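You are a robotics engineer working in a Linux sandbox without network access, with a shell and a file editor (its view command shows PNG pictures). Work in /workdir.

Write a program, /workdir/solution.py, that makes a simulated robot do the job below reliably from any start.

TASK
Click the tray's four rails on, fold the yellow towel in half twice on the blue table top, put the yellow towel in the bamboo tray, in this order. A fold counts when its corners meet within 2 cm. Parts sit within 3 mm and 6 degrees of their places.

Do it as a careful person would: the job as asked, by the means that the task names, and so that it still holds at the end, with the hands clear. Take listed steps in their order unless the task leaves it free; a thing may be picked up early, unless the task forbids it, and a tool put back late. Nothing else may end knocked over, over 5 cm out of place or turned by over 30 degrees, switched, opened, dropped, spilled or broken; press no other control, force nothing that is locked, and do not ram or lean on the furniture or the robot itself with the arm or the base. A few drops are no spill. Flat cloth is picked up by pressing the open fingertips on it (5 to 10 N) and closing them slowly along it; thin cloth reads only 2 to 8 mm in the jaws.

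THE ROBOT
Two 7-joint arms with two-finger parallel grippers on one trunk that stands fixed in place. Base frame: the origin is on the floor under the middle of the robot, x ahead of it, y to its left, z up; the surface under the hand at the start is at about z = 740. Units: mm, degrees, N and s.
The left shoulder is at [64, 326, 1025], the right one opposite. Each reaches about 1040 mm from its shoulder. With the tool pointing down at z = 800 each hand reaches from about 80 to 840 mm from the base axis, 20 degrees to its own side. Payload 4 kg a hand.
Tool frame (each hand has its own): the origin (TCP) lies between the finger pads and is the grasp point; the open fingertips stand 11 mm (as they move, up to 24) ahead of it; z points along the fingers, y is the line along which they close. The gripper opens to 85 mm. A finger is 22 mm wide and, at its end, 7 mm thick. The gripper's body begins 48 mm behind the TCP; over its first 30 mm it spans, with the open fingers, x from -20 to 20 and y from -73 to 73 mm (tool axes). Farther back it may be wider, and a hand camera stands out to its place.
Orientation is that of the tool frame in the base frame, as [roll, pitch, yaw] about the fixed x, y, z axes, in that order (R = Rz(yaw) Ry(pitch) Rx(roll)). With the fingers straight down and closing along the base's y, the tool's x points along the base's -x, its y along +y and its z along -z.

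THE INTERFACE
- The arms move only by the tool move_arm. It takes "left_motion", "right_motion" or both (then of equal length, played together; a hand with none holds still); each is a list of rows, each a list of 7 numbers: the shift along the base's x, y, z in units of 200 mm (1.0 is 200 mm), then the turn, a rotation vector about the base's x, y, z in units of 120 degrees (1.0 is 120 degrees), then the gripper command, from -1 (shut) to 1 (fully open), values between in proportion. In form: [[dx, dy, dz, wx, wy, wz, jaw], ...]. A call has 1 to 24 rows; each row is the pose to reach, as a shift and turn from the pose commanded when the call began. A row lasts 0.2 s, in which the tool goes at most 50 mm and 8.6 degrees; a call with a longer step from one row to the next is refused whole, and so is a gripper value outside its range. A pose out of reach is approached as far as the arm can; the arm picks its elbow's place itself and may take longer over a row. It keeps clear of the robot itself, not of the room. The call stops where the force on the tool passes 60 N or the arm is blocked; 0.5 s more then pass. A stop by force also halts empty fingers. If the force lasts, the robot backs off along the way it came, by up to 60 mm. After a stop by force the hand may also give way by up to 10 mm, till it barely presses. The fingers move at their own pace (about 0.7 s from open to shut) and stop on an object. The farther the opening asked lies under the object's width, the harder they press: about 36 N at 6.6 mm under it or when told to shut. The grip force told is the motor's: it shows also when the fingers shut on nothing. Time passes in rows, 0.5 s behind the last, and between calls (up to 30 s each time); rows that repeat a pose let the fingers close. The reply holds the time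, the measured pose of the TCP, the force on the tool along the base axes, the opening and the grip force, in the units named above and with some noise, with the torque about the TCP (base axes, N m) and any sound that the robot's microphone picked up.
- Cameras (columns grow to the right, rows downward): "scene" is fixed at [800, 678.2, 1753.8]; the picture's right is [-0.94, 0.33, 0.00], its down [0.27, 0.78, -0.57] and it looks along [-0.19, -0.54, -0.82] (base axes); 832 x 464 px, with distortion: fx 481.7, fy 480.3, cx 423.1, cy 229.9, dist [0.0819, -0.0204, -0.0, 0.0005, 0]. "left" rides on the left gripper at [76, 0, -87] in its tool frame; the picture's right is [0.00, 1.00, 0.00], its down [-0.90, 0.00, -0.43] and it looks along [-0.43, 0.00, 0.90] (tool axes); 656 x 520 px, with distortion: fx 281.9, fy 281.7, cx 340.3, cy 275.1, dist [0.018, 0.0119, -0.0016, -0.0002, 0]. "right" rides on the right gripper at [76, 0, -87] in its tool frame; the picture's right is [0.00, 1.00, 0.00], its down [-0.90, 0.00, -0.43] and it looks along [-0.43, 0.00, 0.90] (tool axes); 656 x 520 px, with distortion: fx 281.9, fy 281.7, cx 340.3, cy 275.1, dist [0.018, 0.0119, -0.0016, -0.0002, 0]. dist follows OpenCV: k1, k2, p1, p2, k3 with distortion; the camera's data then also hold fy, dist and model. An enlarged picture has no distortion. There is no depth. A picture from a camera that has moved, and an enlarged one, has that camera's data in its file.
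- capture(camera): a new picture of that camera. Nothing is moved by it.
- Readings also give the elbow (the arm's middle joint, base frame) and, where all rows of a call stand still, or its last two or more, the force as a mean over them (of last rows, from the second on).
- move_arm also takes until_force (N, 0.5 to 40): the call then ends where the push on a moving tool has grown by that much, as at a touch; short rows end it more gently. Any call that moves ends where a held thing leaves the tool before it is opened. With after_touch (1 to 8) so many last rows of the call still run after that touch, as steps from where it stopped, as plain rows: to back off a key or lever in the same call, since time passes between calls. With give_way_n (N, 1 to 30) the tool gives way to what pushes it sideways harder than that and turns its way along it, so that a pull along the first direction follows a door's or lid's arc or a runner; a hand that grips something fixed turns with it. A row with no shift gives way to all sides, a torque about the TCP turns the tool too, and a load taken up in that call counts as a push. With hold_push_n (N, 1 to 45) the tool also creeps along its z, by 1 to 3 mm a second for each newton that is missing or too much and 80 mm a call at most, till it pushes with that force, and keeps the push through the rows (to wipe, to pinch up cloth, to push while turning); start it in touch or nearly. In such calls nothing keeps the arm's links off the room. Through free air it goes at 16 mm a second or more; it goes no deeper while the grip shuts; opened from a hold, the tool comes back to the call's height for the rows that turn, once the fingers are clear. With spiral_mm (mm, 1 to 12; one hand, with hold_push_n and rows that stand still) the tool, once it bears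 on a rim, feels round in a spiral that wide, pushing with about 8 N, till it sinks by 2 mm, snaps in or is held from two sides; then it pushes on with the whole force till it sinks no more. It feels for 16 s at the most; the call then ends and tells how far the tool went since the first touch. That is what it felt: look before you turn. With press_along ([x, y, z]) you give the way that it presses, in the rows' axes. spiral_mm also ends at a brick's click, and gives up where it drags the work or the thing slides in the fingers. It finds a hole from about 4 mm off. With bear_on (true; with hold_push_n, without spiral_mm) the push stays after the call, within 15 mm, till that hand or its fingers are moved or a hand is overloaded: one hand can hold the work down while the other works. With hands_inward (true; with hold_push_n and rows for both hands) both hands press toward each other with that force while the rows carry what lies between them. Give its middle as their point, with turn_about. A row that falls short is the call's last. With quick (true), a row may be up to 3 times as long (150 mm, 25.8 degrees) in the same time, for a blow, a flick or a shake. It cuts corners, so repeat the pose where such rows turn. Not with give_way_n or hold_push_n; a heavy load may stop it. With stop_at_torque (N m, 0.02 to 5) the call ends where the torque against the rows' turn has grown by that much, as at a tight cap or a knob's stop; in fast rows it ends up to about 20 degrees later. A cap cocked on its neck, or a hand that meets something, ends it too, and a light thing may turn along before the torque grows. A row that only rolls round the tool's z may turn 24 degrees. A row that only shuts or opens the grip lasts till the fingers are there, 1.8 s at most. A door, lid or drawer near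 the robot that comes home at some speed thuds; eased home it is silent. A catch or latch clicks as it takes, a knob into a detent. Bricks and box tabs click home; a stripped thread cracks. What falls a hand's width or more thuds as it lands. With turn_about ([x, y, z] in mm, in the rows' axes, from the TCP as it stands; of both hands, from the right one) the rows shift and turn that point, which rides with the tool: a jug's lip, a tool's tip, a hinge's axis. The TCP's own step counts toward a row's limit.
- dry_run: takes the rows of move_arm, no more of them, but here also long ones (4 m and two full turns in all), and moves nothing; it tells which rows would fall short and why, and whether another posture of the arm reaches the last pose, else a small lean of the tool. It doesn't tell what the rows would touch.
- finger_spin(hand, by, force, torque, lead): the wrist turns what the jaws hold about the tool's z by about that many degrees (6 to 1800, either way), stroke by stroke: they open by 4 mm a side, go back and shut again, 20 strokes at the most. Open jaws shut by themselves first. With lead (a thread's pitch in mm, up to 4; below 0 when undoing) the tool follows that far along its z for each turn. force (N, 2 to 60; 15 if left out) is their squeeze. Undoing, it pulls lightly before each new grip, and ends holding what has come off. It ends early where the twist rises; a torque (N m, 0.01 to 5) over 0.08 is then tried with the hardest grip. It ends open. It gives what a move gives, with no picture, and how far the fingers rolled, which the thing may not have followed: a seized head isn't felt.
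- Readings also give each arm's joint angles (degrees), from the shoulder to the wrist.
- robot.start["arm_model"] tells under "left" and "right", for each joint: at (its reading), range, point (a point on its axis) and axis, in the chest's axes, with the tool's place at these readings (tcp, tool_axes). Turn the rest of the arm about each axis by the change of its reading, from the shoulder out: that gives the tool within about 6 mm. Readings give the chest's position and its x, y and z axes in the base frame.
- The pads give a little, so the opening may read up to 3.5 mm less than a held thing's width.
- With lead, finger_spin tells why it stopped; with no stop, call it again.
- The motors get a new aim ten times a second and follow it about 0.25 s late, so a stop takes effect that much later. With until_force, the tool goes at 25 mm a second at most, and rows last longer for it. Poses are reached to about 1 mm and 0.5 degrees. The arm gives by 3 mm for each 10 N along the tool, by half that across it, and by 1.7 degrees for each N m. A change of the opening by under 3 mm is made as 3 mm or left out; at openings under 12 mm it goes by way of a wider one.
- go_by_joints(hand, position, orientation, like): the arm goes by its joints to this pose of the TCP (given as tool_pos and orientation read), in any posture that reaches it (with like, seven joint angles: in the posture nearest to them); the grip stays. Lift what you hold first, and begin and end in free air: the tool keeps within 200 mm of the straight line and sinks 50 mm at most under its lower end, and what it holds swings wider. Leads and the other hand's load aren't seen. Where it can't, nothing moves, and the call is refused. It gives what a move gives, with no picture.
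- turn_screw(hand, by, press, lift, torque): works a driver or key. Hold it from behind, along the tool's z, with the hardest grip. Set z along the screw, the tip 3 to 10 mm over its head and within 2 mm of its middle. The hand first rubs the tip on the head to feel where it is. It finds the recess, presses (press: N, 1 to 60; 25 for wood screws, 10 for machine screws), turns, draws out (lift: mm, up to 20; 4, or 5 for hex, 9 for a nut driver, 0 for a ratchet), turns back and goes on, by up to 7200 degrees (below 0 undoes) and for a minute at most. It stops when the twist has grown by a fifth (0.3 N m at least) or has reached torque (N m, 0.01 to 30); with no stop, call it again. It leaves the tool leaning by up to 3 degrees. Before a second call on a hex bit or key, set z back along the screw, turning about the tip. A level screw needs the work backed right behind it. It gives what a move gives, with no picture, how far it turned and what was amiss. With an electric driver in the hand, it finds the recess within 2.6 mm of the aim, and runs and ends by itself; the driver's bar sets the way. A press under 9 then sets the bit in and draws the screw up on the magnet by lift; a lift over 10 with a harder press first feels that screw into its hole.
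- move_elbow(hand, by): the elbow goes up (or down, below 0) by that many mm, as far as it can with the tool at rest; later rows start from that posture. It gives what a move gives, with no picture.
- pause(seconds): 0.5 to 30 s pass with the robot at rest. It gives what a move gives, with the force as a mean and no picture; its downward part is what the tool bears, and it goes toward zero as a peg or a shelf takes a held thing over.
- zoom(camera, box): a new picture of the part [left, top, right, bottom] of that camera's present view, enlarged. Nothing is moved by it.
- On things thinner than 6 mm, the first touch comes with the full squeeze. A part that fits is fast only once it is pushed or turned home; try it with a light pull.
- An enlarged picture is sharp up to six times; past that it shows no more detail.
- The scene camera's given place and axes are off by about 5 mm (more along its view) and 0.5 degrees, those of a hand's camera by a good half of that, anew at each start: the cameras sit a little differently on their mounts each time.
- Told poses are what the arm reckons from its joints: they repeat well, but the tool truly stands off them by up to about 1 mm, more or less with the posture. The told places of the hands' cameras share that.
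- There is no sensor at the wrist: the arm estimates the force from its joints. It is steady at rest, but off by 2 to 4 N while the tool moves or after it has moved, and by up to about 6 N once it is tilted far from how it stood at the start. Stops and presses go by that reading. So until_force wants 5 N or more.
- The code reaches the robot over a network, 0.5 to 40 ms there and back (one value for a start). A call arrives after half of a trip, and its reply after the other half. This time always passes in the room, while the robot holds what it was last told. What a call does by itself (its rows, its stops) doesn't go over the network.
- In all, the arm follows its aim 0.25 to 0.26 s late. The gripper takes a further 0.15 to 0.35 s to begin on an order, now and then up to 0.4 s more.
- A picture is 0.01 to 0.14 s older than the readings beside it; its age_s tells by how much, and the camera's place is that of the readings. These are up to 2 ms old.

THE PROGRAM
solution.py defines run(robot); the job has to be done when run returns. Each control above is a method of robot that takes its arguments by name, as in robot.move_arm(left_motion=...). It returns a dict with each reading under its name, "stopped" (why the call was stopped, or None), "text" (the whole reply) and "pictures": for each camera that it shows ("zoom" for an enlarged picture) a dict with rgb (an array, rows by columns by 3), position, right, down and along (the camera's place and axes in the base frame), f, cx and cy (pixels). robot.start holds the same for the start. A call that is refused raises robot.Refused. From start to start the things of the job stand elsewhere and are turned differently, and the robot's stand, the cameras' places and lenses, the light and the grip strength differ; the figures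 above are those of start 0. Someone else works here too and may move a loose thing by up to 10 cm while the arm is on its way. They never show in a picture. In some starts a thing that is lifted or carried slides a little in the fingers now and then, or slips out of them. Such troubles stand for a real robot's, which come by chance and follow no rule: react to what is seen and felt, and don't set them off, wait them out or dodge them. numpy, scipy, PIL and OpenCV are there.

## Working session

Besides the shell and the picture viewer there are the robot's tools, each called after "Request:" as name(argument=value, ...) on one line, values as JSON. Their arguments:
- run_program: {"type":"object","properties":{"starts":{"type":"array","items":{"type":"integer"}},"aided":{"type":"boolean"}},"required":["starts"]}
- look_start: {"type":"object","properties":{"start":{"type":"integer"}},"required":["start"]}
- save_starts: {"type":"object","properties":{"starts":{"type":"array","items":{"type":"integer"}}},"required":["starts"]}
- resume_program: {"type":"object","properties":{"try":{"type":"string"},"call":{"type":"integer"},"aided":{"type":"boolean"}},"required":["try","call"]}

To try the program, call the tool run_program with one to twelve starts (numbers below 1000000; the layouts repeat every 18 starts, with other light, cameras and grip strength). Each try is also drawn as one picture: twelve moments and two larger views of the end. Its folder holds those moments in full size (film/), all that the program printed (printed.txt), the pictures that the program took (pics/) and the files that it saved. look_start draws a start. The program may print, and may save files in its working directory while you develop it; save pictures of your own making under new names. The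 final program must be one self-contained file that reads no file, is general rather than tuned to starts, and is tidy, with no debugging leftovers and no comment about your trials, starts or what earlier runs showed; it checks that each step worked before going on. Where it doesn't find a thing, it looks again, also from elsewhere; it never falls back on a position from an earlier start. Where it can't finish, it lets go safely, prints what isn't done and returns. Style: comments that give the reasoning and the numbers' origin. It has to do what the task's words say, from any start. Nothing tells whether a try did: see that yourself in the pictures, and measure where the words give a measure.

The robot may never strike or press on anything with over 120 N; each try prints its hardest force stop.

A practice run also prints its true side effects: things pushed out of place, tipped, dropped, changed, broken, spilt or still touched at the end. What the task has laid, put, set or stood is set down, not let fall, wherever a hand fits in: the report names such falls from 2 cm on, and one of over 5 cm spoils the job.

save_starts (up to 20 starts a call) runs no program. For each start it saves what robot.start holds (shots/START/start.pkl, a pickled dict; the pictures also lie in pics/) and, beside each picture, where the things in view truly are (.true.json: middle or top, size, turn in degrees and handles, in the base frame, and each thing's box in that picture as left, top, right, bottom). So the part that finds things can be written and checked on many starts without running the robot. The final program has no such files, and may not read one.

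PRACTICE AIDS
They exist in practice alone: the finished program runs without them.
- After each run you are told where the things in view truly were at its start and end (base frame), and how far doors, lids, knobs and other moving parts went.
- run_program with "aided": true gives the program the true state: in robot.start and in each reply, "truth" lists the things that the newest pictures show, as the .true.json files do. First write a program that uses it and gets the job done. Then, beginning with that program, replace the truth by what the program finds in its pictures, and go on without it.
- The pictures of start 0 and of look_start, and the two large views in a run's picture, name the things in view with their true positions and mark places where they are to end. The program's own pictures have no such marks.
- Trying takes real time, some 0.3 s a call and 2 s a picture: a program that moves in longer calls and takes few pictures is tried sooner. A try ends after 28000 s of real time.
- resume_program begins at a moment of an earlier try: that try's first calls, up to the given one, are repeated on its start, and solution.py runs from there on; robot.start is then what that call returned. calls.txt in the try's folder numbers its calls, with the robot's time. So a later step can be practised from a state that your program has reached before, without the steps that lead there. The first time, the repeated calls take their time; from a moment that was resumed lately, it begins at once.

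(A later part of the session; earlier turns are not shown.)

View /workdir/pics/m.png

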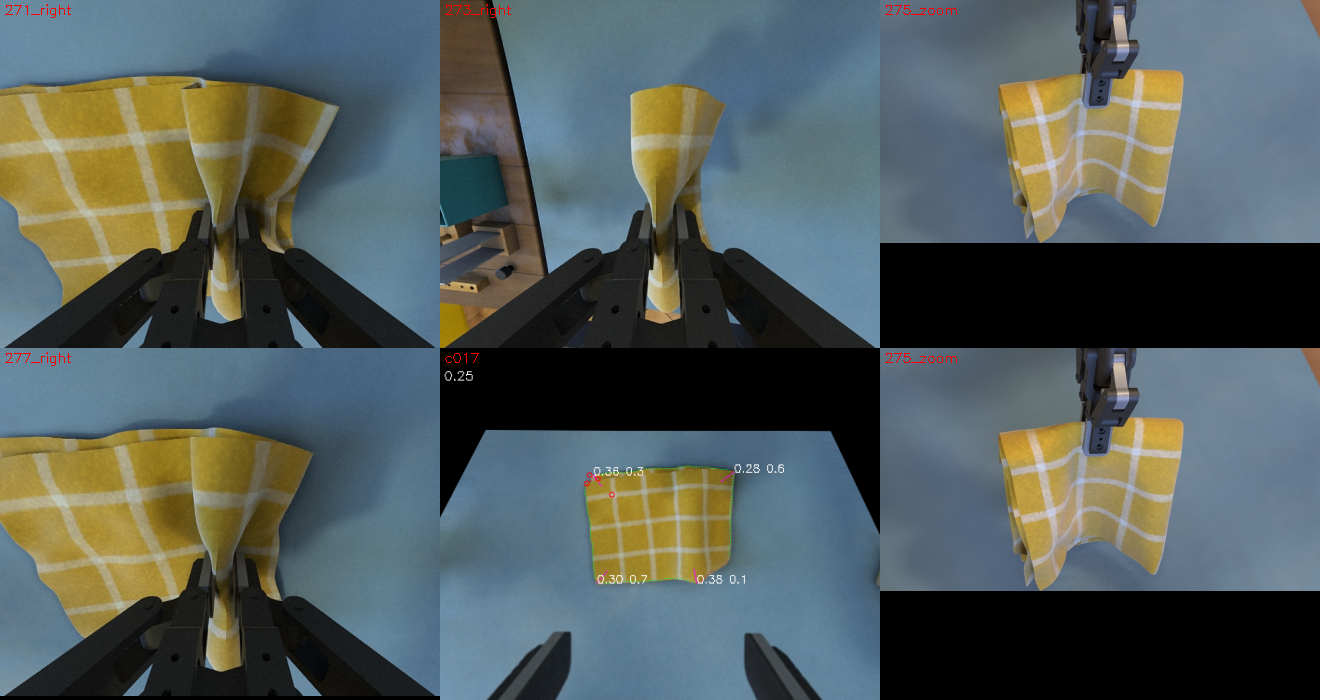

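```bash
cd /workdir; ls; ls dev; cat dev/b.sh; wc -l dev/*.py; cat dev/lib.py
```

```text
dev
pics
runs
shots
solution.py
start0
b.sh
cx.py
d24.py
dbg.py
ed.py
ex.py
ld.py
lib.py
m1.py
mont.py
off.py
old
ortho.py
queue
rails.py
railwork.py
t1.py
t2.py
t3.py
t_inhand.py
t_inhand2.py
t_rails.py
t_roll.py
t_roll2.py
towel.py
towelwork.py
tray.py
v.sh
x1.py
x2.py
x3.py
#!/bin/sh
cd /workdir/dev; F=""; for f in lib tray rails railwork towel towelwork; do [ -f $f.py ] && F="$F $f.py"; done
cat $F dbg.py "$@" > ../solution.py; python3 -m py_compile ../solution.py && rm -rf ../__pycache__; date
   49 dev/cx.py
    2 dev/d24.py
   67 dev/dbg.py
    4 dev/ed.py
  110 dev/ex.py
   10 dev/ld.py
  368 dev/lib.py
   10 dev/m1.py
   13 dev/mont.py
   13 dev/off.py
    8 dev/ortho.py
  154 dev/rails.py
  365 dev/railwork.py
    8 dev/t1.py
    9 dev/t2.py
   26 dev/t3.py
   16 dev/t_inhand.py
    3 dev/t_inhand2.py
   19 dev/t_rails.py
   28 dev/t_roll.py
   12 dev/t_roll2.py
   78 dev/towel.py
  130 dev/towelwork.py
   91 dev/tray.py
    9 dev/x1.py
   18 dev/x2.py
   18 dev/x3.py
 1638 total
from collections import namedtuple

import cv2
import numpy as np
from scipy import ndimage
from scipy.optimize import least_squares
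from scipy.spatial.transform import Rotation

HANDS = ("left", "right")
OTHER = {"left": "right", "right": "left"}
SIDE = {"left": 1.0, "right": -1.0}
SHOULDER = {"left": np.array([64.0, 326.0, 1025.0]), "right": np.array([64.0, -326.0, 1025.0])}
UPPER_ARM, FOREARM, WRIST = 421.0, 314.0, 310.0     # from the arm model; WRIST ends at the TCP
REACH = 712.0                               # shoulder to wrist: 735 with a straight elbow, less a margin
TIP = 24.0                                  # nearly shut fingertips stand this far ahead of the TCP
CAMERA = np.array([76.0, 0.0, -87.0])       # a hand camera's place in the tool frame
GAZE = np.array([-0.125, 0.0, 0.992])       # halfway between the picture's top and the fingertips
TABLE_Z = 740.0
TABLE_HALF = np.array([314.0, 487.0])       # of the blue top, along x and y
UP = np.array([0.0, 0.0, 1.0])


class Mishap(Exception):
    """A step went wrong in a way that a new look and another try may mend."""


class Stuck(Exception):
    """A step can't be done; the text says why."""


def unit(v):
    v = np.asarray(v, float)
    return v / max(np.linalg.norm(v), 1e-9)


def way(deg):
    return np.array([np.cos(np.radians(deg)), np.sin(np.radians(deg))])


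def angle(v):
    return float(np.degrees(np.arctan2(v[1], v[0])))


def wrap(deg, period=360.0):
    return (deg + period / 2) % period - period / 2


def across(v):
    return np.array([-v[1], v[0]])


def at(xy, z):
    return np.array([xy[0], xy[1], z], float)


def dist(a, b):
    return float(np.linalg.norm(np.asarray(a, float) - np.asarray(b, float)))


def ramp(value, low, high):
    return np.clip((value - low) / (high - low), 0, 1)


def grid(centre, heading, half, z, cell):
    """Points of a level rectangle; rows run along heading, columns to its left."""
    u = np.arange(-half[0], half[0] + cell / 2, cell)[:, None, None]
    v = np.arange(-half[1], half[1] + cell / 2, cell)[None, :, None]
    return at(centre, z) + u * at(way(heading), 0) + v * at(across(way(heading)), 0)


def disc(radius):
    return cv2.getStructuringElement(cv2.MORPH_ELLIPSE, (2 * int(round(radius)) + 1,) * 2)


def largest_patch(mask):
    labels, count = ndimage.label(mask)
    return labels == 1 + np.bincount(labels.ravel())[1:].argmax() if count else mask


# ---------------------------------------------------------------- poses

def pose(point, heading, lean=(0.0, 0.0), opening=85.0):
    """A hand's state as [x, y, z, heading, lean x, lean y, opening].

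    heading is the compass direction of the tool's x (the camera's side) with the fingers
    down; it is never wrapped, so that paths keep off the wrist's stop at about +-180.
    lean then tips the fingers toward that level direction by its length in degrees."""
    return np.array([*point, heading, *lean, opening], float)


def swing(lean):
    return Rotation.from_rotvec([lean[1], -lean[0], 0.0], degrees=True).as_matrix()


def axes(q):
    c, s = way(q[3])
    return swing(q[4:6]) @ np.array([[c, s, 0.0], [s, -c, 0.0], [0.0, 0.0, -1.0]])


def changed(q, point=None, heading=None, lean=None, opening=None, shift=(0, 0, 0)):
    return pose((q[:3] if point is None else np.asarray(point, float)) + shift,
                q[3] if heading is None else heading, q[4:6] if lean is None else lean,
                q[6] if opening is None else opening)


def tip_of(q):
    return q[:3] + TIP * axes(q)[:, 2]


def tip_pose(tip, heading, lean=(0.0, 0.0), opening=85.0):
    """The pose that has the shut fingertips at that point."""
    q = pose(tip, heading, lean, opening)
    q[:3] -= TIP * axes(q)[:, 2]
    return q


def in_reach(hand, q):
    """Whether the arm, elbow up, gets there without straightening or bending the wrist to its stop (117)."""
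    z = axes(q)[:, 2]
    line = q[:3] - WRIST * z - SHOULDER[hand]
    span = np.linalg.norm(line)
    if not 300 < span <= REACH:
        return False
    line /= span
    at_wrist = np.arccos((span ** 2 + FOREARM ** 2 - UPPER_ARM ** 2) / (2 * span * FOREARM))
    forearm = line * np.cos(at_wrist) - unit(UP - line[2] * line) * np.sin(at_wrist)
    return forearm @ z > np.cos(np.radians(107))


def outward(hand, point):
    return angle(np.asarray(point[:2]) - SHOULDER[hand][:2])


def heading_near(hand, point, heading, period=360.0):
    """The same heading, counted from the middle of the wrist's range (camera outward)."""
    middle = outward(hand, point)
    return middle + wrap(heading - middle, period)


def reaching(hand, tip, heading, lean=(0.0, 0.0), opening=85.0):
    """Fingertips at tip, leaning away from the shoulder by as little as the reach demands."""
    for extra in range(0, 90, 2):
        q = tip_pose(tip, heading, lean + extra * way(outward(hand, tip)), opening)
        if in_reach(hand, q):
            return q
    return tip_pose(tip, heading, lean, opening)


def viewing(hand, point, heading, distance):
    """The pose that has point in the middle of what the hand's camera sees past the open fingers."""
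    for lean in range(0, 60, 2):
        q = pose(point, heading, lean * way(outward(hand, point)))
        q[:3] -= axes(q) @ (CAMERA + distance * GAZE)
        if in_reach(hand, q):
            break
    return q


def aside(hand):
    """Where an idle hand waits, clear of the other arm and of its camera's view."""
    return pose((400.0, 400.0 * SIDE[hand], 1020.0), 0.0)


# ---------------------------------------------------------------- pictures

class View:
    """A hand camera's picture, freed of distortion, with its colours measured against the blue top.

    red is log(R/G) and yellow is log(G/B), each less the top's own value, so that neither shade nor
    colour cast matters. Measured (red, yellow): top (0, 0), rail (0.45, 0.3), tray (0.4, 0.52),
    towel (0.45, 0.9 and more), the towel's stripes (0.25, 0.3)."""

    def __init__(self, picture, mount, opening, tint=None):
        self.K = np.array([[picture["f"], 0, picture["cx"]],
                           [0, picture.get("fy", picture["f"]), picture["cy"]], [0, 0, 1.0]])
        self.told = (np.array(picture["position"], float),
                     np.array([picture["right"], picture["down"], picture["along"]], float))
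        self.correct(mount)
        rows, cols = picture["rgb"].shape[:2]
        u, v = cv2.initUndistortRectifyMap(self.K, np.array(picture.get("dist", np.zeros(5)), float),
                                           None, self.K, (cols, rows), cv2.CV_32FC1)
        rgb = cv2.remap(picture["rgb"].astype(np.float32), u, v, cv2.INTER_LINEAR, None, cv2.BORDER_REPLICATE)
        self.log = np.log(cv2.GaussianBlur(rgb, (0, 0), 0.6) + 12.0)
        # The fingertips begin 0.10 to 0.16 below the optical axis, the knuckles 0.33 below it.
        side, low = np.abs(u - self.K[0, 2]) / self.K[0, 0], (v - self.K[1, 2]) / self.K[1, 1]
        gap, tips = opening / 255.0, 0.08 + 0.06 * opening / 85.0
        fingers = (low > tips) & (side > gap - 0.04) & (side < gap + 0.16 + 1.2 * (low - tips))
        self.seen = (u > 1) & (u < cols - 2) & (v > 1) & (v < rows - 2) & ~fingers & (low < 0.30)
        chroma = self.log[..., :2] - self.log[..., 1:]
        if tint is None:        # the top is the one large bluish thing in a first, wide view
            tint = chroma[self.seen][np.argsort(chroma[self.seen].sum(1))[self.seen.sum() // 8]]
        like_top = self.seen & (np.abs(chroma - tint).max(2) < 0.1)
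        self.tint = np.median(chroma[like_top], axis=0) if like_top.sum() > 5000 else tint
        self.red, self.yellow = np.moveaxis(chroma - self.tint, 2, 0)
        self.blue = self.seen & (np.abs(self.red) < 0.14) & (np.abs(self.yellow) < 0.2)

    def correct(self, mount):
        """mount: how far the camera truly sits off its told place (mm) and axes (degrees)."""
        place, R = self.told
        self.place = place + mount[:3] @ R
        self.R = Rotation.from_rotvec(mount[3:], degrees=True).as_matrix() @ R

    def pixels(self, points):
        c = (np.asarray(points, float) - self.place) @ self.R.T @ self.K.T
        return np.clip(c[..., :2] / np.maximum(c[..., 2:], 1e-3), -5000, 5000)

    def on_level(self, pixels, z):
        rays = np.column_stack([pixels, np.ones(len(pixels))]) @ np.linalg.inv(self.K).T @ self.R
        return self.place + rays * ((z - self.place[2]) / rays[:, 2])[:, None]

    def sample(self, points, image):
        """The image's values at a 2-d array of points; 0 outside the picture."""
        uv = self.pixels(points).astype(np.float32)
        return cv2.remap(image.astype(np.float32), uv[..., 0], uv[..., 1], cv2.INTER_LINEAR)

    def shows(self, points):
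        return self.sample(points, self.seen) > 0.99

    def region(self, outline):
        """The pixels within a convex outline of points in space."""
        mask = np.zeros(self.seen.shape, np.uint8)
        ahead = outline[(outline - self.place) @ self.R[2] > 30]
        if len(ahead):
            cv2.fillConvexPoly(mask, cv2.convexHull(np.round(self.pixels(ahead)).astype(np.int32)), 1)
        return mask > 0

    def edges(self, points, normals, span):
        """For each point of an expected outline: how far out (mm) the colour changes most."""
        steps = np.linspace(-span, span, 41)
        line = points[:, None] + steps[None, :, None] * normals[:, None]
        profile = ndimage.gaussian_filter1d(self.sample(line, self.log), 1.0, axis=1)
        slope = np.linalg.norm(np.gradient(profile, steps, axis=1), axis=2)
        k = np.clip(slope.argmax(1), 1, len(steps) - 2)
        a, b, c = (slope[np.arange(len(k)), k + i] for i in (-1, 0, 1))
        between = np.clip(0.5 * (a - c) / np.minimum(a - 2 * b + c, -1e-6), -1, 1)
        return steps[k] + between * (steps[1] - steps[0])


# ---------------------------------------------------------------- the robot at its table

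class Bench:
    """The arms and their cameras, with what is known of the table and the tray."""

    def __init__(self, robot):
        self.robot = robot
        self.q = {h: pose((0, 0, 0), -180.0 * SIDE[h]) for h in HANDS}
        self.mount = {h: np.zeros(6) for h in HANDS}
        self.tint = {h: None for h in HANDS}
        self.table = None           # middle of the blue top
        self.overview = []
        self.tray = None            # x, y and the heading of its length
        self.tray_home = None       # where the tray is to go back to, once it has been pulled away
        self.filled = set()         # sides of the tray that have their rail
        self.clicks = 0
        self.take(robot.start)

    def take(self, reply):
        """Rows are relative, so each call starts from the pose that was last measured."""
        self.reply = reply
        self.clicks += "snap" in str(reply.get("heard"))
        for h in HANDS:
            R = Rotation.from_euler("xyz", reply[h + "_orientation"], degrees=True).as_matrix()
            lean = unit(R[:2, 2]) * np.degrees(np.arccos(np.clip(-R[2, 2], -1, 1)))
            heading = angle((swing(lean).T @ R)[:2, 0])
            old = self.q[h]
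            self.q[h] = pose(reply[h + "_tool_pos"], old[3] + wrap(heading - old[3]), lean, old[6])

    def width(self, hand):
        return self.reply[hand + "_grip_width"]

    def rows(self, hand, states):
        start = self.q[hand]
        return [[*((q[:3] - start[:3]) / 200.0),
                 *(Rotation.from_matrix(axes(q) @ axes(start).T).as_rotvec(degrees=True) / 120.0),
                 float(np.clip(q[6] / 42.5 - 1, -1, 1))] for q in states]

    def move(self, step=42.0, turn=7.5, rest=0, **goals):
        """Go through one pose or a list of poses for each hand named, in rows of at most step mm and
        turn degrees; other keywords go to move_arm. Tells whether a touch that was asked for ended it."""
        paths = {h: np.atleast_2d(goals.pop(h)) for h in HANDS if h in goals}
        states = {h: [] for h in paths}
        last = {h: self.q[h] for h in paths}
        for k in range(len(next(iter(paths.values())))):
            gaps = [paths[h][k] - last[h] for h in paths]
            n = int(np.ceil(max(max(np.linalg.norm(g[:3]) / step, np.linalg.norm(g[3:6]) / turn, 1)
                                for g in gaps)))
            for h, gap in zip(paths, gaps):
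                states[h] += [last[h] + gap * (i + 1) / n for i in range(n)]
                last[h] = paths[h][k]
        for h in paths:
            states[h] += [last[h]] * rest
        total = len(states[h])
        size = int(np.ceil(total / np.ceil(total / 20)))
        for i in range(0, total, size):
            part = {h: states[h][i:i + size] for h in paths}
            try:
                reply = self.robot.move_arm(**{h + "_motion": self.rows(h, part[h]) for h in paths}, **goals)
            except self.robot.Refused as refusal:
                raise Mishap(f"a move was refused: {refusal}")
            for h in paths:
                self.q[h] = part[h][-1].copy()
            self.take(reply)
            if reply["stopped"] and "as much as was asked" in reply["stopped"]:
                return True
            if reply["stopped"] and "spiral_mm" not in goals:
                raise Mishap(reply["stopped"].split(";")[0])
            if "out of reach" in reply["text"]:
                raise Mishap("a pose was out of reach")
        return False

    def reset_posture(self, hand, q):
        """Go to q with the shoulder bent forward and the elbow up: all joints are mid-range there."""
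        side, bearing = SIDE[hand], outward(hand, q)
        like = [-side * bearing, 25, 0, 85, 0, 70, -side * (q[3] - bearing)]
        reply = self.robot.go_by_joints(
            hand=hand, position=q[:3].tolist(), like=[float(a) for a in like],
            orientation=Rotation.from_matrix(axes(q)).as_euler("xyz", degrees=True).tolist())
        self.q[hand] = changed(q, opening=self.q[hand][6])
        self.take(reply)

    def go_empty(self, **goals):
        """Move empty hands high over the table. Near the shoulder the arm's first and third joints
        drift apart, until the elbow sinks or a joint meets its stop: that is set right here."""
        for hand, q in goals.items():
            joints = self.reply[hand + "_joint angles"]
            if abs(joints[2]) > 60 or joints[3] < 0:
                self.lift(hand, 950)
                self.reset_posture(hand, pose((520.0, 300.0 * SIDE[hand], 1000.0), 0.0))
        self.move(**goals)

    def grip(self, hand, opening):
        self.move(**{hand: changed(self.q[hand], opening=opening)})

    def lift(self, hand, z):
        """Straight up to z at least, leaning only if the reach demands it."""
        q = self.q[hand]
        if q[2] < z:
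            self.move(**{hand: reaching(hand, tip_of(q) + (z - q[2]) * UP, q[3], q[4:6], q[6])})

    def look(self, hand):
        picture = self.robot.capture(camera=hand)["pictures"][hand]
        view = View(picture, self.mount[hand], self.width(hand), self.tint[hand])
        self.tint[hand] = view.tint
        return view

    def look_at(self, hand, xy, distance, heading=0.0):
        """A picture of that place on the table, with the other hand out of the way."""
        self.go_empty(**{OTHER[hand]: aside(OTHER[hand]), hand: viewing(hand, at(xy, TABLE_Z), heading, distance)})
        return self.look(hand)

    def look_over(self):
        """Two pictures, the left hand's and the right hand's, that together show all within reach."""
        self.go_empty(**{h: viewing(h, at(self.table + [-70, 240 * SIDE[h]], TABLE_Z), 0, 530) for h in HANDS})
        self.overview = [self.look(hand) for hand in HANDS]
        return self.overview

    def inside(self, xy):
        """How far xy lies within the edges of the blue top."""
        return (TABLE_HALF - np.abs(np.asarray(xy)[..., :2] - self.table)).min(-1)


def find_table(views):
    """The middle of the top's rectangle that takes in the most blue and the least else."""
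    cell = 4.0
    level = grid((620.0, 0.0), 0, (700, 900), TABLE_Z, cell)
    votes = sum(v.sample(level, 2.0 * largest_patch(v.blue) - v.seen) for v in views)
    score = ndimage.uniform_filter(votes, 2 * (TABLE_HALF // cell) + 1, mode="constant")
    return level[np.unravel_index(score.argmax(), score.shape)][:2]
```

```bash
cd /workdir/dev; cat towel.py; cat towelwork.py
```

```text
# ---------------------------------------------------------------- seeing the towel

TOWEL = np.array([456.0, 312.0])    # length and width
CHECK = 45.8                        # the plaid's period
CELL = 2.0

# A tip of the outline: where it is, a point well on the cloth behind it, the share of a disc round it
# that is cloth (a quarter at a square corner), how well its flanks follow the plaid, its place on the outline.
Tip = namedtuple("Tip", "point inner share hemmed index")


def tray_box(tray):
    return np.array([at(tray[:2] + u * way(tray[2]) * TRAY_HALF[0] + v * across(way(tray[2])) * TRAY_HALF[1], z)
                     for u in (-1, 1) for v in (-1, 1) for z in (TABLE_Z, RAIL_TOP)])


def fourfold(image):
    """Edge directions as complex numbers that are alike for edges at right angles."""
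    g = ndimage.gaussian_filter(image, 0.8, order=(1, 0)) + 1j * ndimage.gaussian_filter(image, 0.8, order=(0, 1))
    return g ** 4 / (np.abs(g) ** 2 + 1e-9)


class Cloth:
    """The towel from above, on a map of the top whose rows run along x and whose columns run along y."""

    def __init__(self, bench, view, z=TABLE_Z + 2):
        level = grid(bench.table, 0, TABLE_HALF + 60, z, CELL)
        self.view, self.xy = view, level[..., :2]
        red, self.yellow, seen = view.sample(level, view.red), view.sample(level, view.yellow), view.shows(level)
        dyed = seen & (self.yellow - red > 0.4) & (self.yellow > 0.7)
        # On the blue, all that is reddish is towel. Before wood or the floor only its dye tells it.
        on_blue = seen & (bench.inside(level) > 5) & (view.sample(level, view.region(tray_box(bench.tray))) == 0)
        mask = ndimage.binary_closing(ndimage.binary_opening(dyed, disc(1)), disc(5)) | (on_blue & (red > 0.2))
        labels, count = ndimage.label(ndimage.binary_opening(mask, disc(1)))
        self.mask = ndimage.binary_fill_holes(labels == 1 + np.bincount(labels[dyed], minlength=count + 2)[1:].argmax())
        self.area = self.mask.sum() * CELL ** 2 / TOWEL.prod()      # as a share of the flat towel's
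        if self.area < 0.05:
            raise Mishap("the towel is not in the picture")
        self.middle = self.xy[self.mask].mean(0)
        self.whole = seen[ndimage.binary_dilation(self.mask, disc(2))].all()
        self.weave = fourfold(self.yellow) * ndimage.binary_erosion(self.mask, disc(2))
        contour = max(cv2.findContours(self.mask.astype(np.uint8), cv2.RETR_EXTERNAL, cv2.CHAIN_APPROX_NONE)[0], key=len)
        cells = tuple(contour[:, 0, ::-1].T)
        self.outline = self.xy[cells]
        # A hem runs along the stripes beside it (1); a fold mostly runs askew of them (down to -1).
        tangent = ndimage.gaussian_filter1d(self.outline, 3, axis=0, order=1, mode="wrap") @ [1, 1j]
        stripes = ndimage.gaussian_filter(self.weave, 6)[cells] / (ndimage.gaussian_filter(np.abs(self.weave), 6)[cells] + 1e-9)
        self.hemmed = (stripes * np.exp(-4j * np.angle(tangent))).real
        share = cv2.filter2D(self.mask.astype(np.float32), -1, disc(20) / disc(20).sum())[cells]
        share += np.linspace(0, 1e-4, len(share))       # no ties
        flanks = ndimage.uniform_filter1d(self.hemmed, 51, mode="wrap")
        self.tips = []
        for k in np.flatnonzero((share == ndimage.minimum_filter1d(share, 41, mode="wrap")) & (share < 0.39)):
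            near = self.mask & (np.linalg.norm(self.xy - self.outline[k], axis=2) < 42)
            self.tips.append(Tip(self.outline[k], self.xy[near].mean(0), share[k], flanks[k], k))

    def hem_between(self, a, b):
        """How much like one straight hem the outline runs from tip a on to tip b, from 0 to 1."""
        span = (a.index + np.arange((b.index - a.index) % len(self.outline))) % len(self.outline)
        off = np.abs((self.outline[span] - a.point) @ across(unit(b.point - a.point)))
        short = min(abs(dist(a.point, b.point) + 10 - side) for side in TOWEL)
        return ramp(self.hemmed[span].mean(), 0.2, 0.6) * ramp(-np.percentile(off, 80), -30, -12) * ramp(-short, -70, -25)

    def frame(self, toward):
        """The rectangle along the plaid that the outline follows, as (middle, heading, half sizes), the
        heading being the one nearest toward; and for each side the share of it that the outline keeps to."""
        heading = toward + wrap(np.degrees(np.angle(self.weave.sum())) / 4 - toward, 90)
        reach, kept = np.zeros(4), np.zeros(4)
        for k in range(4):
            out, side = self.outline @ way(heading + 90 * k), self.outline @ way(heading + 90 * k + 90)
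            rim = out[out > out.max() - 30]
            mode = rim[np.argmax([(np.abs(rim - d) < 3).sum() for d in rim])]
            reach[k] = rim[np.abs(rim - mode) < 4].mean() + CELL / 2
            kept[k] = (np.abs(out - reach[k]) < 6).sum() * CELL / np.ptp(side)
        middle = way(heading) * (reach[0] - reach[2]) / 2 + way(heading + 90) * (reach[1] - reach[3]) / 2
        return middle, heading, (reach[:2] + reach[2:]) / 2, kept


# ---------------------------------------------------------------- handling cloth

def tray_gap(bench, xy):
    """How far xy lies from the tray's outline."""
    local = (np.asarray(xy) - bench.tray[:2]) @ np.array([way(bench.tray[2]), across(way(bench.tray[2]))]).T
    return np.linalg.norm(np.maximum(np.abs(local) - TRAY_HALF, 0), axis=-1)


def work_place(bench):
    """x of the near hem and y of the middle for a towel that lies between the tray and the top's left edge."""
    lowest = tray_box(bench.tray)[:, 1].max() + TOWEL[0] / 2 + 45
    highest = bench.table[1] + TABLE_HALF[1] - TOWEL[0] / 2 - 40
    return max(bench.table[0] - TABLE_HALF[0] + 25, 380.0), min(max(lowest, 80.0), highest)


def see_towel(bench, xy, distance=420.0):
    """The whole towel in one picture of the right hand's camera, which is the calibrated one."""
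    for shift in (None, (-60, 120), (-60, -200), (80, 0), (-120, 260)):
        if shift:
            xy, distance = bench.table + shift, 540.0
        for _ in range(3):
            view = bench.look_at("right", xy, distance)
            update_tray(bench, view)
            try:
                cloth = Cloth(bench, view)
            except Mishap:
                break
            if cloth.whole and dist(cloth.middle, xy) < 70:
                return cloth
            xy, distance = cloth.middle, min(distance + 70 * (not cloth.whole), 560.0)
    raise Stuck("the towel was not found")


def abreast(middle, heading, gap, z, lean=(0.0, 0.0), opening=0.0):
    """Both hands with their fingertips that far apart; heading leads from the right hand to the left."""
    return {h: reaching(h, at(middle + SIDE[h] * way(heading) * gap / 2, z), heading, np.asarray(lean, float), opening)
            for h in HANDS}


def carry(bench, stations, step=22.0):
    """Take the held cloth through these poses of the hands, and make sure that it is still held."""
    bench.move(**{h: [s[h] for s in stations] for h in stations[0]}, step=step)
    if min(bench.width(h) for h in stations[0]) < 0.8:
        raise Mishap("the cloth slipped from the fingers")


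def pinch(bench, grasps, span, creep=None):
    """Press the open fingertips on the cloth and shut them along it. grasps gives each hand's place and
    heading. With creep, a level direction, the hand moves so that the finger on that side stands still."""
    for z in (CARRY_Z, TABLE_Z + 12):
        bench.move(**{h: reaching(h, at(xy, z), heading, opening=span) for h, (xy, heading) in grasps.items()})
    bench.move(**{h: bench.q[h] for h in grasps}, rest=6, hold_push_n=7)
    creep = np.zeros(3) if creep is None else at(creep, 0) / 2
    bench.move(**{h: [changed(bench.q[h], opening=w, shift=creep * (span - w)) for w in np.linspace(span - 4, 0, int(span / 5))]
                  for h in grasps}, rest=2, hold_push_n=7)
    if min(bench.width(h) for h in grasps) < 0.8:
        raise Mishap("the fingers missed the cloth")


def unpinch(bench, hands, span, creep):
    """The pinch in reverse: the pressed fingertips draw the ridge flat as they open."""
    bench.move(**{h: bench.q[h] for h in hands}, rest=6, hold_push_n=5)
    bench.move(**{h: [changed(bench.q[h], opening=w, shift=at(creep, 0) * (bench.width(h) - w) / 2)
                      for w in np.linspace(8, span, int(span / 5))] for h in hands}, rest=2, hold_push_n=5)


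def let_go(bench):
    low = [h for h in HANDS if bench.q[h][2] < CARRY_Z or bench.q[h][6] < 30]
    if low:
        bench.move(**{h: changed(bench.q[h], opening=max(bench.q[h][6], 50)) for h in low})
        for hand in low:
            bench.lift(hand, CARRY_Z + 40)


def stretch(bench, most):
    """Part the hands until the cloth between them is taut. Returns how far apart they may then stay."""
    line = tip_of(bench.q["left"]) - tip_of(bench.q["right"])
    far = max(most - np.linalg.norm(line), 4) / 2
    bench.move(**{h: changed(bench.q[h], shift=SIDE[h] * far * unit(line)) for h in HANDS}, step=2, until_force=5)
    return dist(tip_of(bench.q["left"]), tip_of(bench.q["right"])) - 3


# ---------------------------------------------------------------- spreading the towel

def best_pair(bench, cloth, skip):
    """The two tips that are likeliest to be neighbouring corners, as (left hand's, right hand's, hem)."""
    tips = [t for t in cloth.tips if tray_gap(bench, t.inner) > 50 and bench.inside(t.inner) > 10]
    pairs = []
    for a in tips:
        for b in tips:
            # The arms keep clear of each other with the left hand to the left, or farther out.
            if dist(a.inner, b.inner) < 135 or (a.inner - b.inner) @ way(55) < 0:
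                continue
            hem = max(cloth.hem_between(a, b), cloth.hem_between(b, a))
            corner = [0.36 - max(t.share, 0.24) + 0.1 * t.hemmed for t in (a, b)]
            pairs.append((min(corner) + 0.3 * max(corner) + hem * dist(a.point, b.point) / 2000, a, b, hem))
    pairs.sort(key=lambda p: -p[0])
    return pairs[skip % len(pairs)][1:] if pairs else None


def lift_and_lay(bench, cloth, left, right, hem, inset=48, along=25, span=46):
    near, middle_y = work_place(bench)
    heading = angle(left.point - right.point)
    inward = across(way(heading))
    away = np.sign((cloth.middle - left.point) @ inward)    # the way it is laid, so that the same face stays up
    if hem > 0.5:
        grasps = {h: (t.point + inset * away * inward - SIDE[h] * along * way(heading), heading)
                  for h, t in zip(HANDS, (left, right))}
    else:
        grasps = {h: (t.inner, heading + wrap(angle(t.point - t.inner) - heading, 180)) for h, t in zip(HANDS, (left, right))}
    pinch(bench, grasps, span)
    gap = dist(grasps["left"][0], grasps["right"][0])
    start = near + (330.0 if away < 0 else -10.0)
    carry(bench, [{h: reaching(h, at(xy, 900), turn, opening=0) for h, (xy, turn) in grasps.items()},
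                  abreast((near + 150, middle_y), 90, gap, 1100)], 30)
    gap = stretch(bench, gap + 30 if hem > 0.5 else 540)
    depth = (TOWEL[1] if gap > 340 else TOWEL[0]) - inset - span / 2 * (hem > 0.5)
    start, end = (near - 30, near + depth) if away > 0 else (near + inset + depth + 50, near + inset + 20)
    log('lay',gap,depth,away,start,end)
    carry(bench, [abreast((start, middle_y), 90, gap, TABLE_Z + depth + 35), abreast((end, middle_y), 90, gap, TABLE_Z + 25)])
    if hem > 0.5:
        carry(bench, [abreast((end + 10 * away, middle_y), 90, gap, TABLE_Z + 25), abreast((end - 8 * away, middle_y), 90, gap, TABLE_Z + 6),
                      abreast((end + 15 * away, middle_y), 90, gap, TABLE_Z + 5)], 8)
        unpinch(bench, HANDS, span + 14, (-away, 0))
    else:
        carry(bench, [abreast((end + 15 * away, middle_y), 90, gap, TABLE_Z + 8)])
    let_go(bench)
    return np.array([near + (depth + inset + 25) / 2, middle_y])
```

```bash
cd /workdir/dev; cat cx.py; cat x3.py; cat dbg.py; cat m1.py; cat v.sh; cat ed.py
```

```text
def boot(robot,state=None,hl=0,hr=0):
    A=Bench(robot)
    if state:
        d=_pickle.load(open(f'/workdir/runs/{state}/state.pkl','rb')); q=d.pop('q'); vars(A).update(d)
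        hl,hr=q['left'][3],q['right'][3]
    for h,hd in zip(HANDS,(hl,hr)):
        A.q[h][3]=hd+wrap(A.q[h][3]-hd); A.q[h][6]=A.width(h) if A.width(h)>14 else 0
    return A
def keep(A): _pickle.dump({k:v for k,v in vars(A).items() if k not in('robot','reply','overview')},open('state.pkl','wb')); log('KEPT')
def tc(tag=''):
    t=truth('towel')
    if not t: log(tag,'towel unseen'); return None
    t=t[0]; c=np.array(t['own_corners']); D=np.linalg.norm(c[:,None]-c,axis=2).round().astype(int)
    log(tag,str(c.astype(int).tolist()).replace(', ',','),'01,12,23,30,02,13:',[D[0,1],D[1,2],D[2,3],D[3,0],D[0,2],D[1,3]],'open',t['lies_open'],'top',t['top_z'])
    return c
def tw(A,tag='',cam='scene'):
    A.robot.capture(camera=cam); return tc(tag)
def W(A,tag): log('  ',tag,'w',A.width('left'),A.width('right'),'tips',tip_of(A.q['left']),tip_of(A.q['right']))
def draw(C,size=330):
    v=C.view; L=grid(C.middle,180,(size*.8,size),742,1.4); im=np.clip(v.sample(L,np.exp(v.log)-12),0,255).astype(np.uint8).copy()
    px=lambda p:tuple(int(x) for x in ((L[0,0,:2]-p)/1.4)[::-1])
    for p,h in zip(C.outline[::2],C.hemmed[::2]): cv2.circle(im,px(p),0,(int(255*np.clip(.5-h,0,1)),int(255*np.clip(.5+h,0,1)),0),-1)
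    for i,t in enumerate(C.tips):
        cv2.line(im,px(t.point),px(t.inner),(255,0,255),1); cv2.putText(im,f'{t.share:.2f} {t.hemmed:.1f}',px(t.point),0,.4,(255,255,255),1)
    for t in truth('towel'):
        for i,c in enumerate(t['own_corners']): cv2.circle(im,px(np.array(c[:2])),3,(255,0,0),1)
    cv2.putText(im,f'{C.area:.2f}',(4,34),0,.45,(255,255,255),1)
    cv2.imwrite(f'c{_N[0]:03d}.png',im[...,::-1])
trace('see_towel',after=lambda r,*a:[draw(r) or '',tc('  truth') is None and '','area',r.area] and ['area',r.area])
trace('pinch',after=lambda r,b,*a:['w',b.width('left'),b.width('right')])
trace('stretch',after=lambda r,b,*a:['w',b.width('left'),b.width('right')])
_fmt0=_fmt
def _fmt(x): return '' if isinstance(x,Cloth) else _fmt0(x)
def fold(A,grasps,span,depth,end,y,snap=True):
    """grasps by hand; depth: half length; end: x of the crease"""
    pinch(A,grasps,span)
    hs=list(grasps); gap=dist(grasps['left'][0],grasps['right'][0]) if len(hs)==2 else 0
    Lh=depth-span/2
    P=lambda x,z,l=0:{h:q for h,q in abreast((x,y),90,gap,z,(l,0)).items() if h in hs}
    carry(A,[{h:reaching(h,at(xy,TABLE_Z+Lh+25),hd,opening=0) for h,(xy,hd) in grasps.items()}],20); W(A,'up')
    x0=end+depth+10
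    carry(A,[P(x0+15,TABLE_Z+Lh+25)],20); tw(A,'hang')
    if snap: zoom(A,[x0,y,TABLE_Z+Lh/2],230)
    carry(A,[P(x0-Lh*.6,TABLE_Z+Lh*.4+5,20),P(x0-Lh-20,TABLE_Z+12,35)],15)
    A.move(**{h:changed(A.q[h],opening=22) for h in hs})
    A.move(**{h:changed(A.q[h],shift=(-55,0,30)) for h in hs},step=15)
    let_go(A)
def rel(tag,c): log(tag,'rel to 2:',(c-c[2]).astype(int)[[3,0,1]].tolist())
def run(robot):
  try:
    A=boot(robot,'032_start19')
    V=open('/workdir/dev/queue').read().split('\n'); open('/workdir/dev/queue','w').write('\n'.join(V[1:])); log('VARIANT',V[0])
    span,off,opn=eval(V[0])
    m,hd,half=np.array([599.5,78.9]),0.36,np.array([82.5,116.9])
    n=way(hd); c=m+n*(-half[0]+off+span/2); e=way(hd+90)*(half[1]-26); gap=2*half[1]-52
    pinch(A,dict(left=(c+e,hd+90),right=(c-e,hd+90)),span,n); rel('pinched',tw(A,'pinched','left'))
    free=2*half[0]-span-off
    P=lambda x,z,l=0:abreast((x,80),90,gap,z,(l,0))
    x=c[0]+span/2
    carry(A,[P(x+free*.6,TABLE_Z+free+10),P(x+free,900)],15); W(A,'up'); rel('hang',tw(A,'hang','left'))
    carry(A,[P(690,TABLE_Z+free+15),P(680-free,TABLE_Z+off+8),P(680-free+off/2,TABLE_Z+10),P(675-free,TABLE_Z+9)],15); rel('down',tw(A,'down','left'))
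    unpinch(A,HANDS,opn,(1,0))
    let_go(A)
    C=see_towel(A,[600,80],300); rel('end',tc())
  except Exception: log('FAILED',_tb.format_exc())


# ---- development only
import time as _time, pickle as _pickle, json as _json, functools as _ft, traceback as _tb
_LOG = open('log.txt', 'w'); _B=[None]; _N=[0]; _TRUTH=[[]]
def log(*a):
    with np.printoptions(precision=1, suppress=True, linewidth=250, floatmode='maxprec'):
        t=_B[0].reply['time_s'] if _B[0] is not None and hasattr(_B[0],'reply') else 0
        print(f'[{_N[0]} {t:.0f}s]',*[_fmt(x) for x in a], file=_LOG, flush=True)
def _fmt(x):
    if isinstance(x,(float,np.floating)): return f'{x:.2f}' if abs(x)<10 else f'{x:.1f}'
    if isinstance(x,(tuple,list)): return '('+' '.join(str(_fmt(y)) for y in x)+')'
    if isinstance(x,np.ndarray) and x.size>24: return f'<{x.shape}>'
    if isinstance(x,(View,Bench)): return ''
    return x
print_=print
def print(*a,**k):
    if 'file' not in k: log('PRINT',*a)
    print_(*a,**k)
def truth(name,r=None):
    return [t for t in (_TRUTH[0] if r is None else r.get('truth', [])) if name in t['name'] and 'centre' in t]
class _Robot:
    def __init__(s,r): s.r=r; s.start=r.start; s.Refused=r.Refused
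    def __getattr__(s,n):
        f=getattr(s.r,n)
        def g(**k):
            _N[0]+=1; r=f(**k)
            if n in('capture','zoom'): _TRUTH[0]=r.get('truth',[])
            elif n!='dry_run':
                st=r.get('stopped')
                print_(_N[0],n,round(r['time_s']),*[np.round(r[h+k]).astype(int).tolist() for h in HANDS for k in('_tool_pos','_joint angles','_elbow')],file=_J,flush=True)
                if n=='go_by_joints' and _N[0]>2: log('  reset',k['hand'])
                if (st and 'as much as was asked' not in st) or r.get('heard'): log('  STOP' if st else '  heard',(st or '').replace('; the commanded pose is now the measured one','')[:200],r.get('heard'))
                if 'out of reach' in r['text']: log('  REACH',[l for l in r['text'].split('\n') if 'out of reach' in l or 'joint angles' in l],_B[0].q)
            return r
        return g
_init=Bench.__init__
def _i(self,robot): _B[0]=self; _init(self,_Robot(robot))
Bench.__init__=_i
def trace(*names,after=None):
    for n in names:
        def mk(n,f):
            def g(*a,**k):
                if after is None: log('>',n,*a[1:])
                r=f(*a,**k)
                if after is not None: log('<',n,r,*after(r,*a))
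                return r
            return g
        globals()[n]=mk(n,globals()[n])
def brief(A,h,tag=''):
    log('  ',tag,h,A.q[h],'w',A.width(h),'F',np.array(A.reply[h+'_ft_force']))
def joints(A): log('    joints',np.round(A.reply['left_joint angles']),np.round(A.reply['right_joint angles']))
def _near(name,p):
    T=truth(name)
    if not T: return None
    t=min(T,key=lambda t:dist(t['centre'][:2],p[:2])); return (np.array(t['centre']),t['yaw'],t['tilt'])
trace('move_rail','hand_over','seat_rail','drag_tray','set_down')
trace('measure_rail',after=lambda r,b,h,g:[h,'true',r and _near('rail',r.middle)])
trace('calibrate_on_tray',after=lambda r,b:[b.tray,b.mount['right'],'table',b.table])
trace('rail_in_hand',after=lambda r,v,q,l:['true',(lambda t:t and ((t[0][:2]-q[:2])@way(q[3]),(t[0][:2]-q[:2])@across(way(q[3])),q[2]-t[0][2],t[2]))(_near('rail',q)),'tray',_B[0].tray,_near('bamboo',q)])
trace('check_rails',after=lambda r,b:[b.filled])
_J=open('joints.txt','w')
def zoom(bench,point,mm=120):
    p=bench.robot.capture(camera='scene')['pictures']['scene']
    R=np.array([p['right'],p['down'],p['along']]); c=R@(np.array(point,float)-p['position'])
    u,v=p['cx']+p['f']*c[0]/c[2],p['cy']+p['f']*c[1]/c[2]; r=mm*p['f']/c[2]
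    return bench.robot.zoom(camera='scene',box=[int(u-r),int(v-r*.7),int(u+r),int(v+r*.7)])
def run(robot):
    bench = Bench(robot)
    try:
        survey(bench)
        click_rails_on(bench)
        log('RAILS DONE', [(t['centre'],t['tilt']) for t in truth('rail')])
        _pickle.dump({k:v for k,v in vars(bench).items() if k not in('robot','reply','overview')},open('state.pkl','wb'))
        bench.look_at('left',bench.table+[-40,40],450)
    except Exception as e:
        log('FAILED',_tb.format_exc())
#!/bin/sh
# v.sh RUN [cols] [width] [pattern]: log, and montage of the drawn maps and of the pictures that match
cd /workdir; R=$(ls -d runs/$1* | head -1); grep -v KEPT $R/log.txt | cut -c1-200; grep KEPT $R/log.txt | tail -1; tail -1 $R/calls.txt | cut -c1-60
python3 dev/mont.py pics/m.png ${2:-3} ${3:-472} $(ls $R/c[0-9]*.png) $(ls $R/pics/*.png | grep -v /000_ | grep "${4:-zoom}")
def sub(f,a,b,c=1):
    f='/workdir/dev/'+f; s=open(f).read(); assert a in s,(f,a); open(f,'w').write(s.replace(a,b) if c==0 else s.replace(a,b,c))
def cut(f,a,b,new):
    f='/workdir/dev/'+f; s=open(f).read(); i=s.index(a); j=s.index(b,i) if b else len(s); open(f,'w').write(s[:i]+new+s[j:])
```

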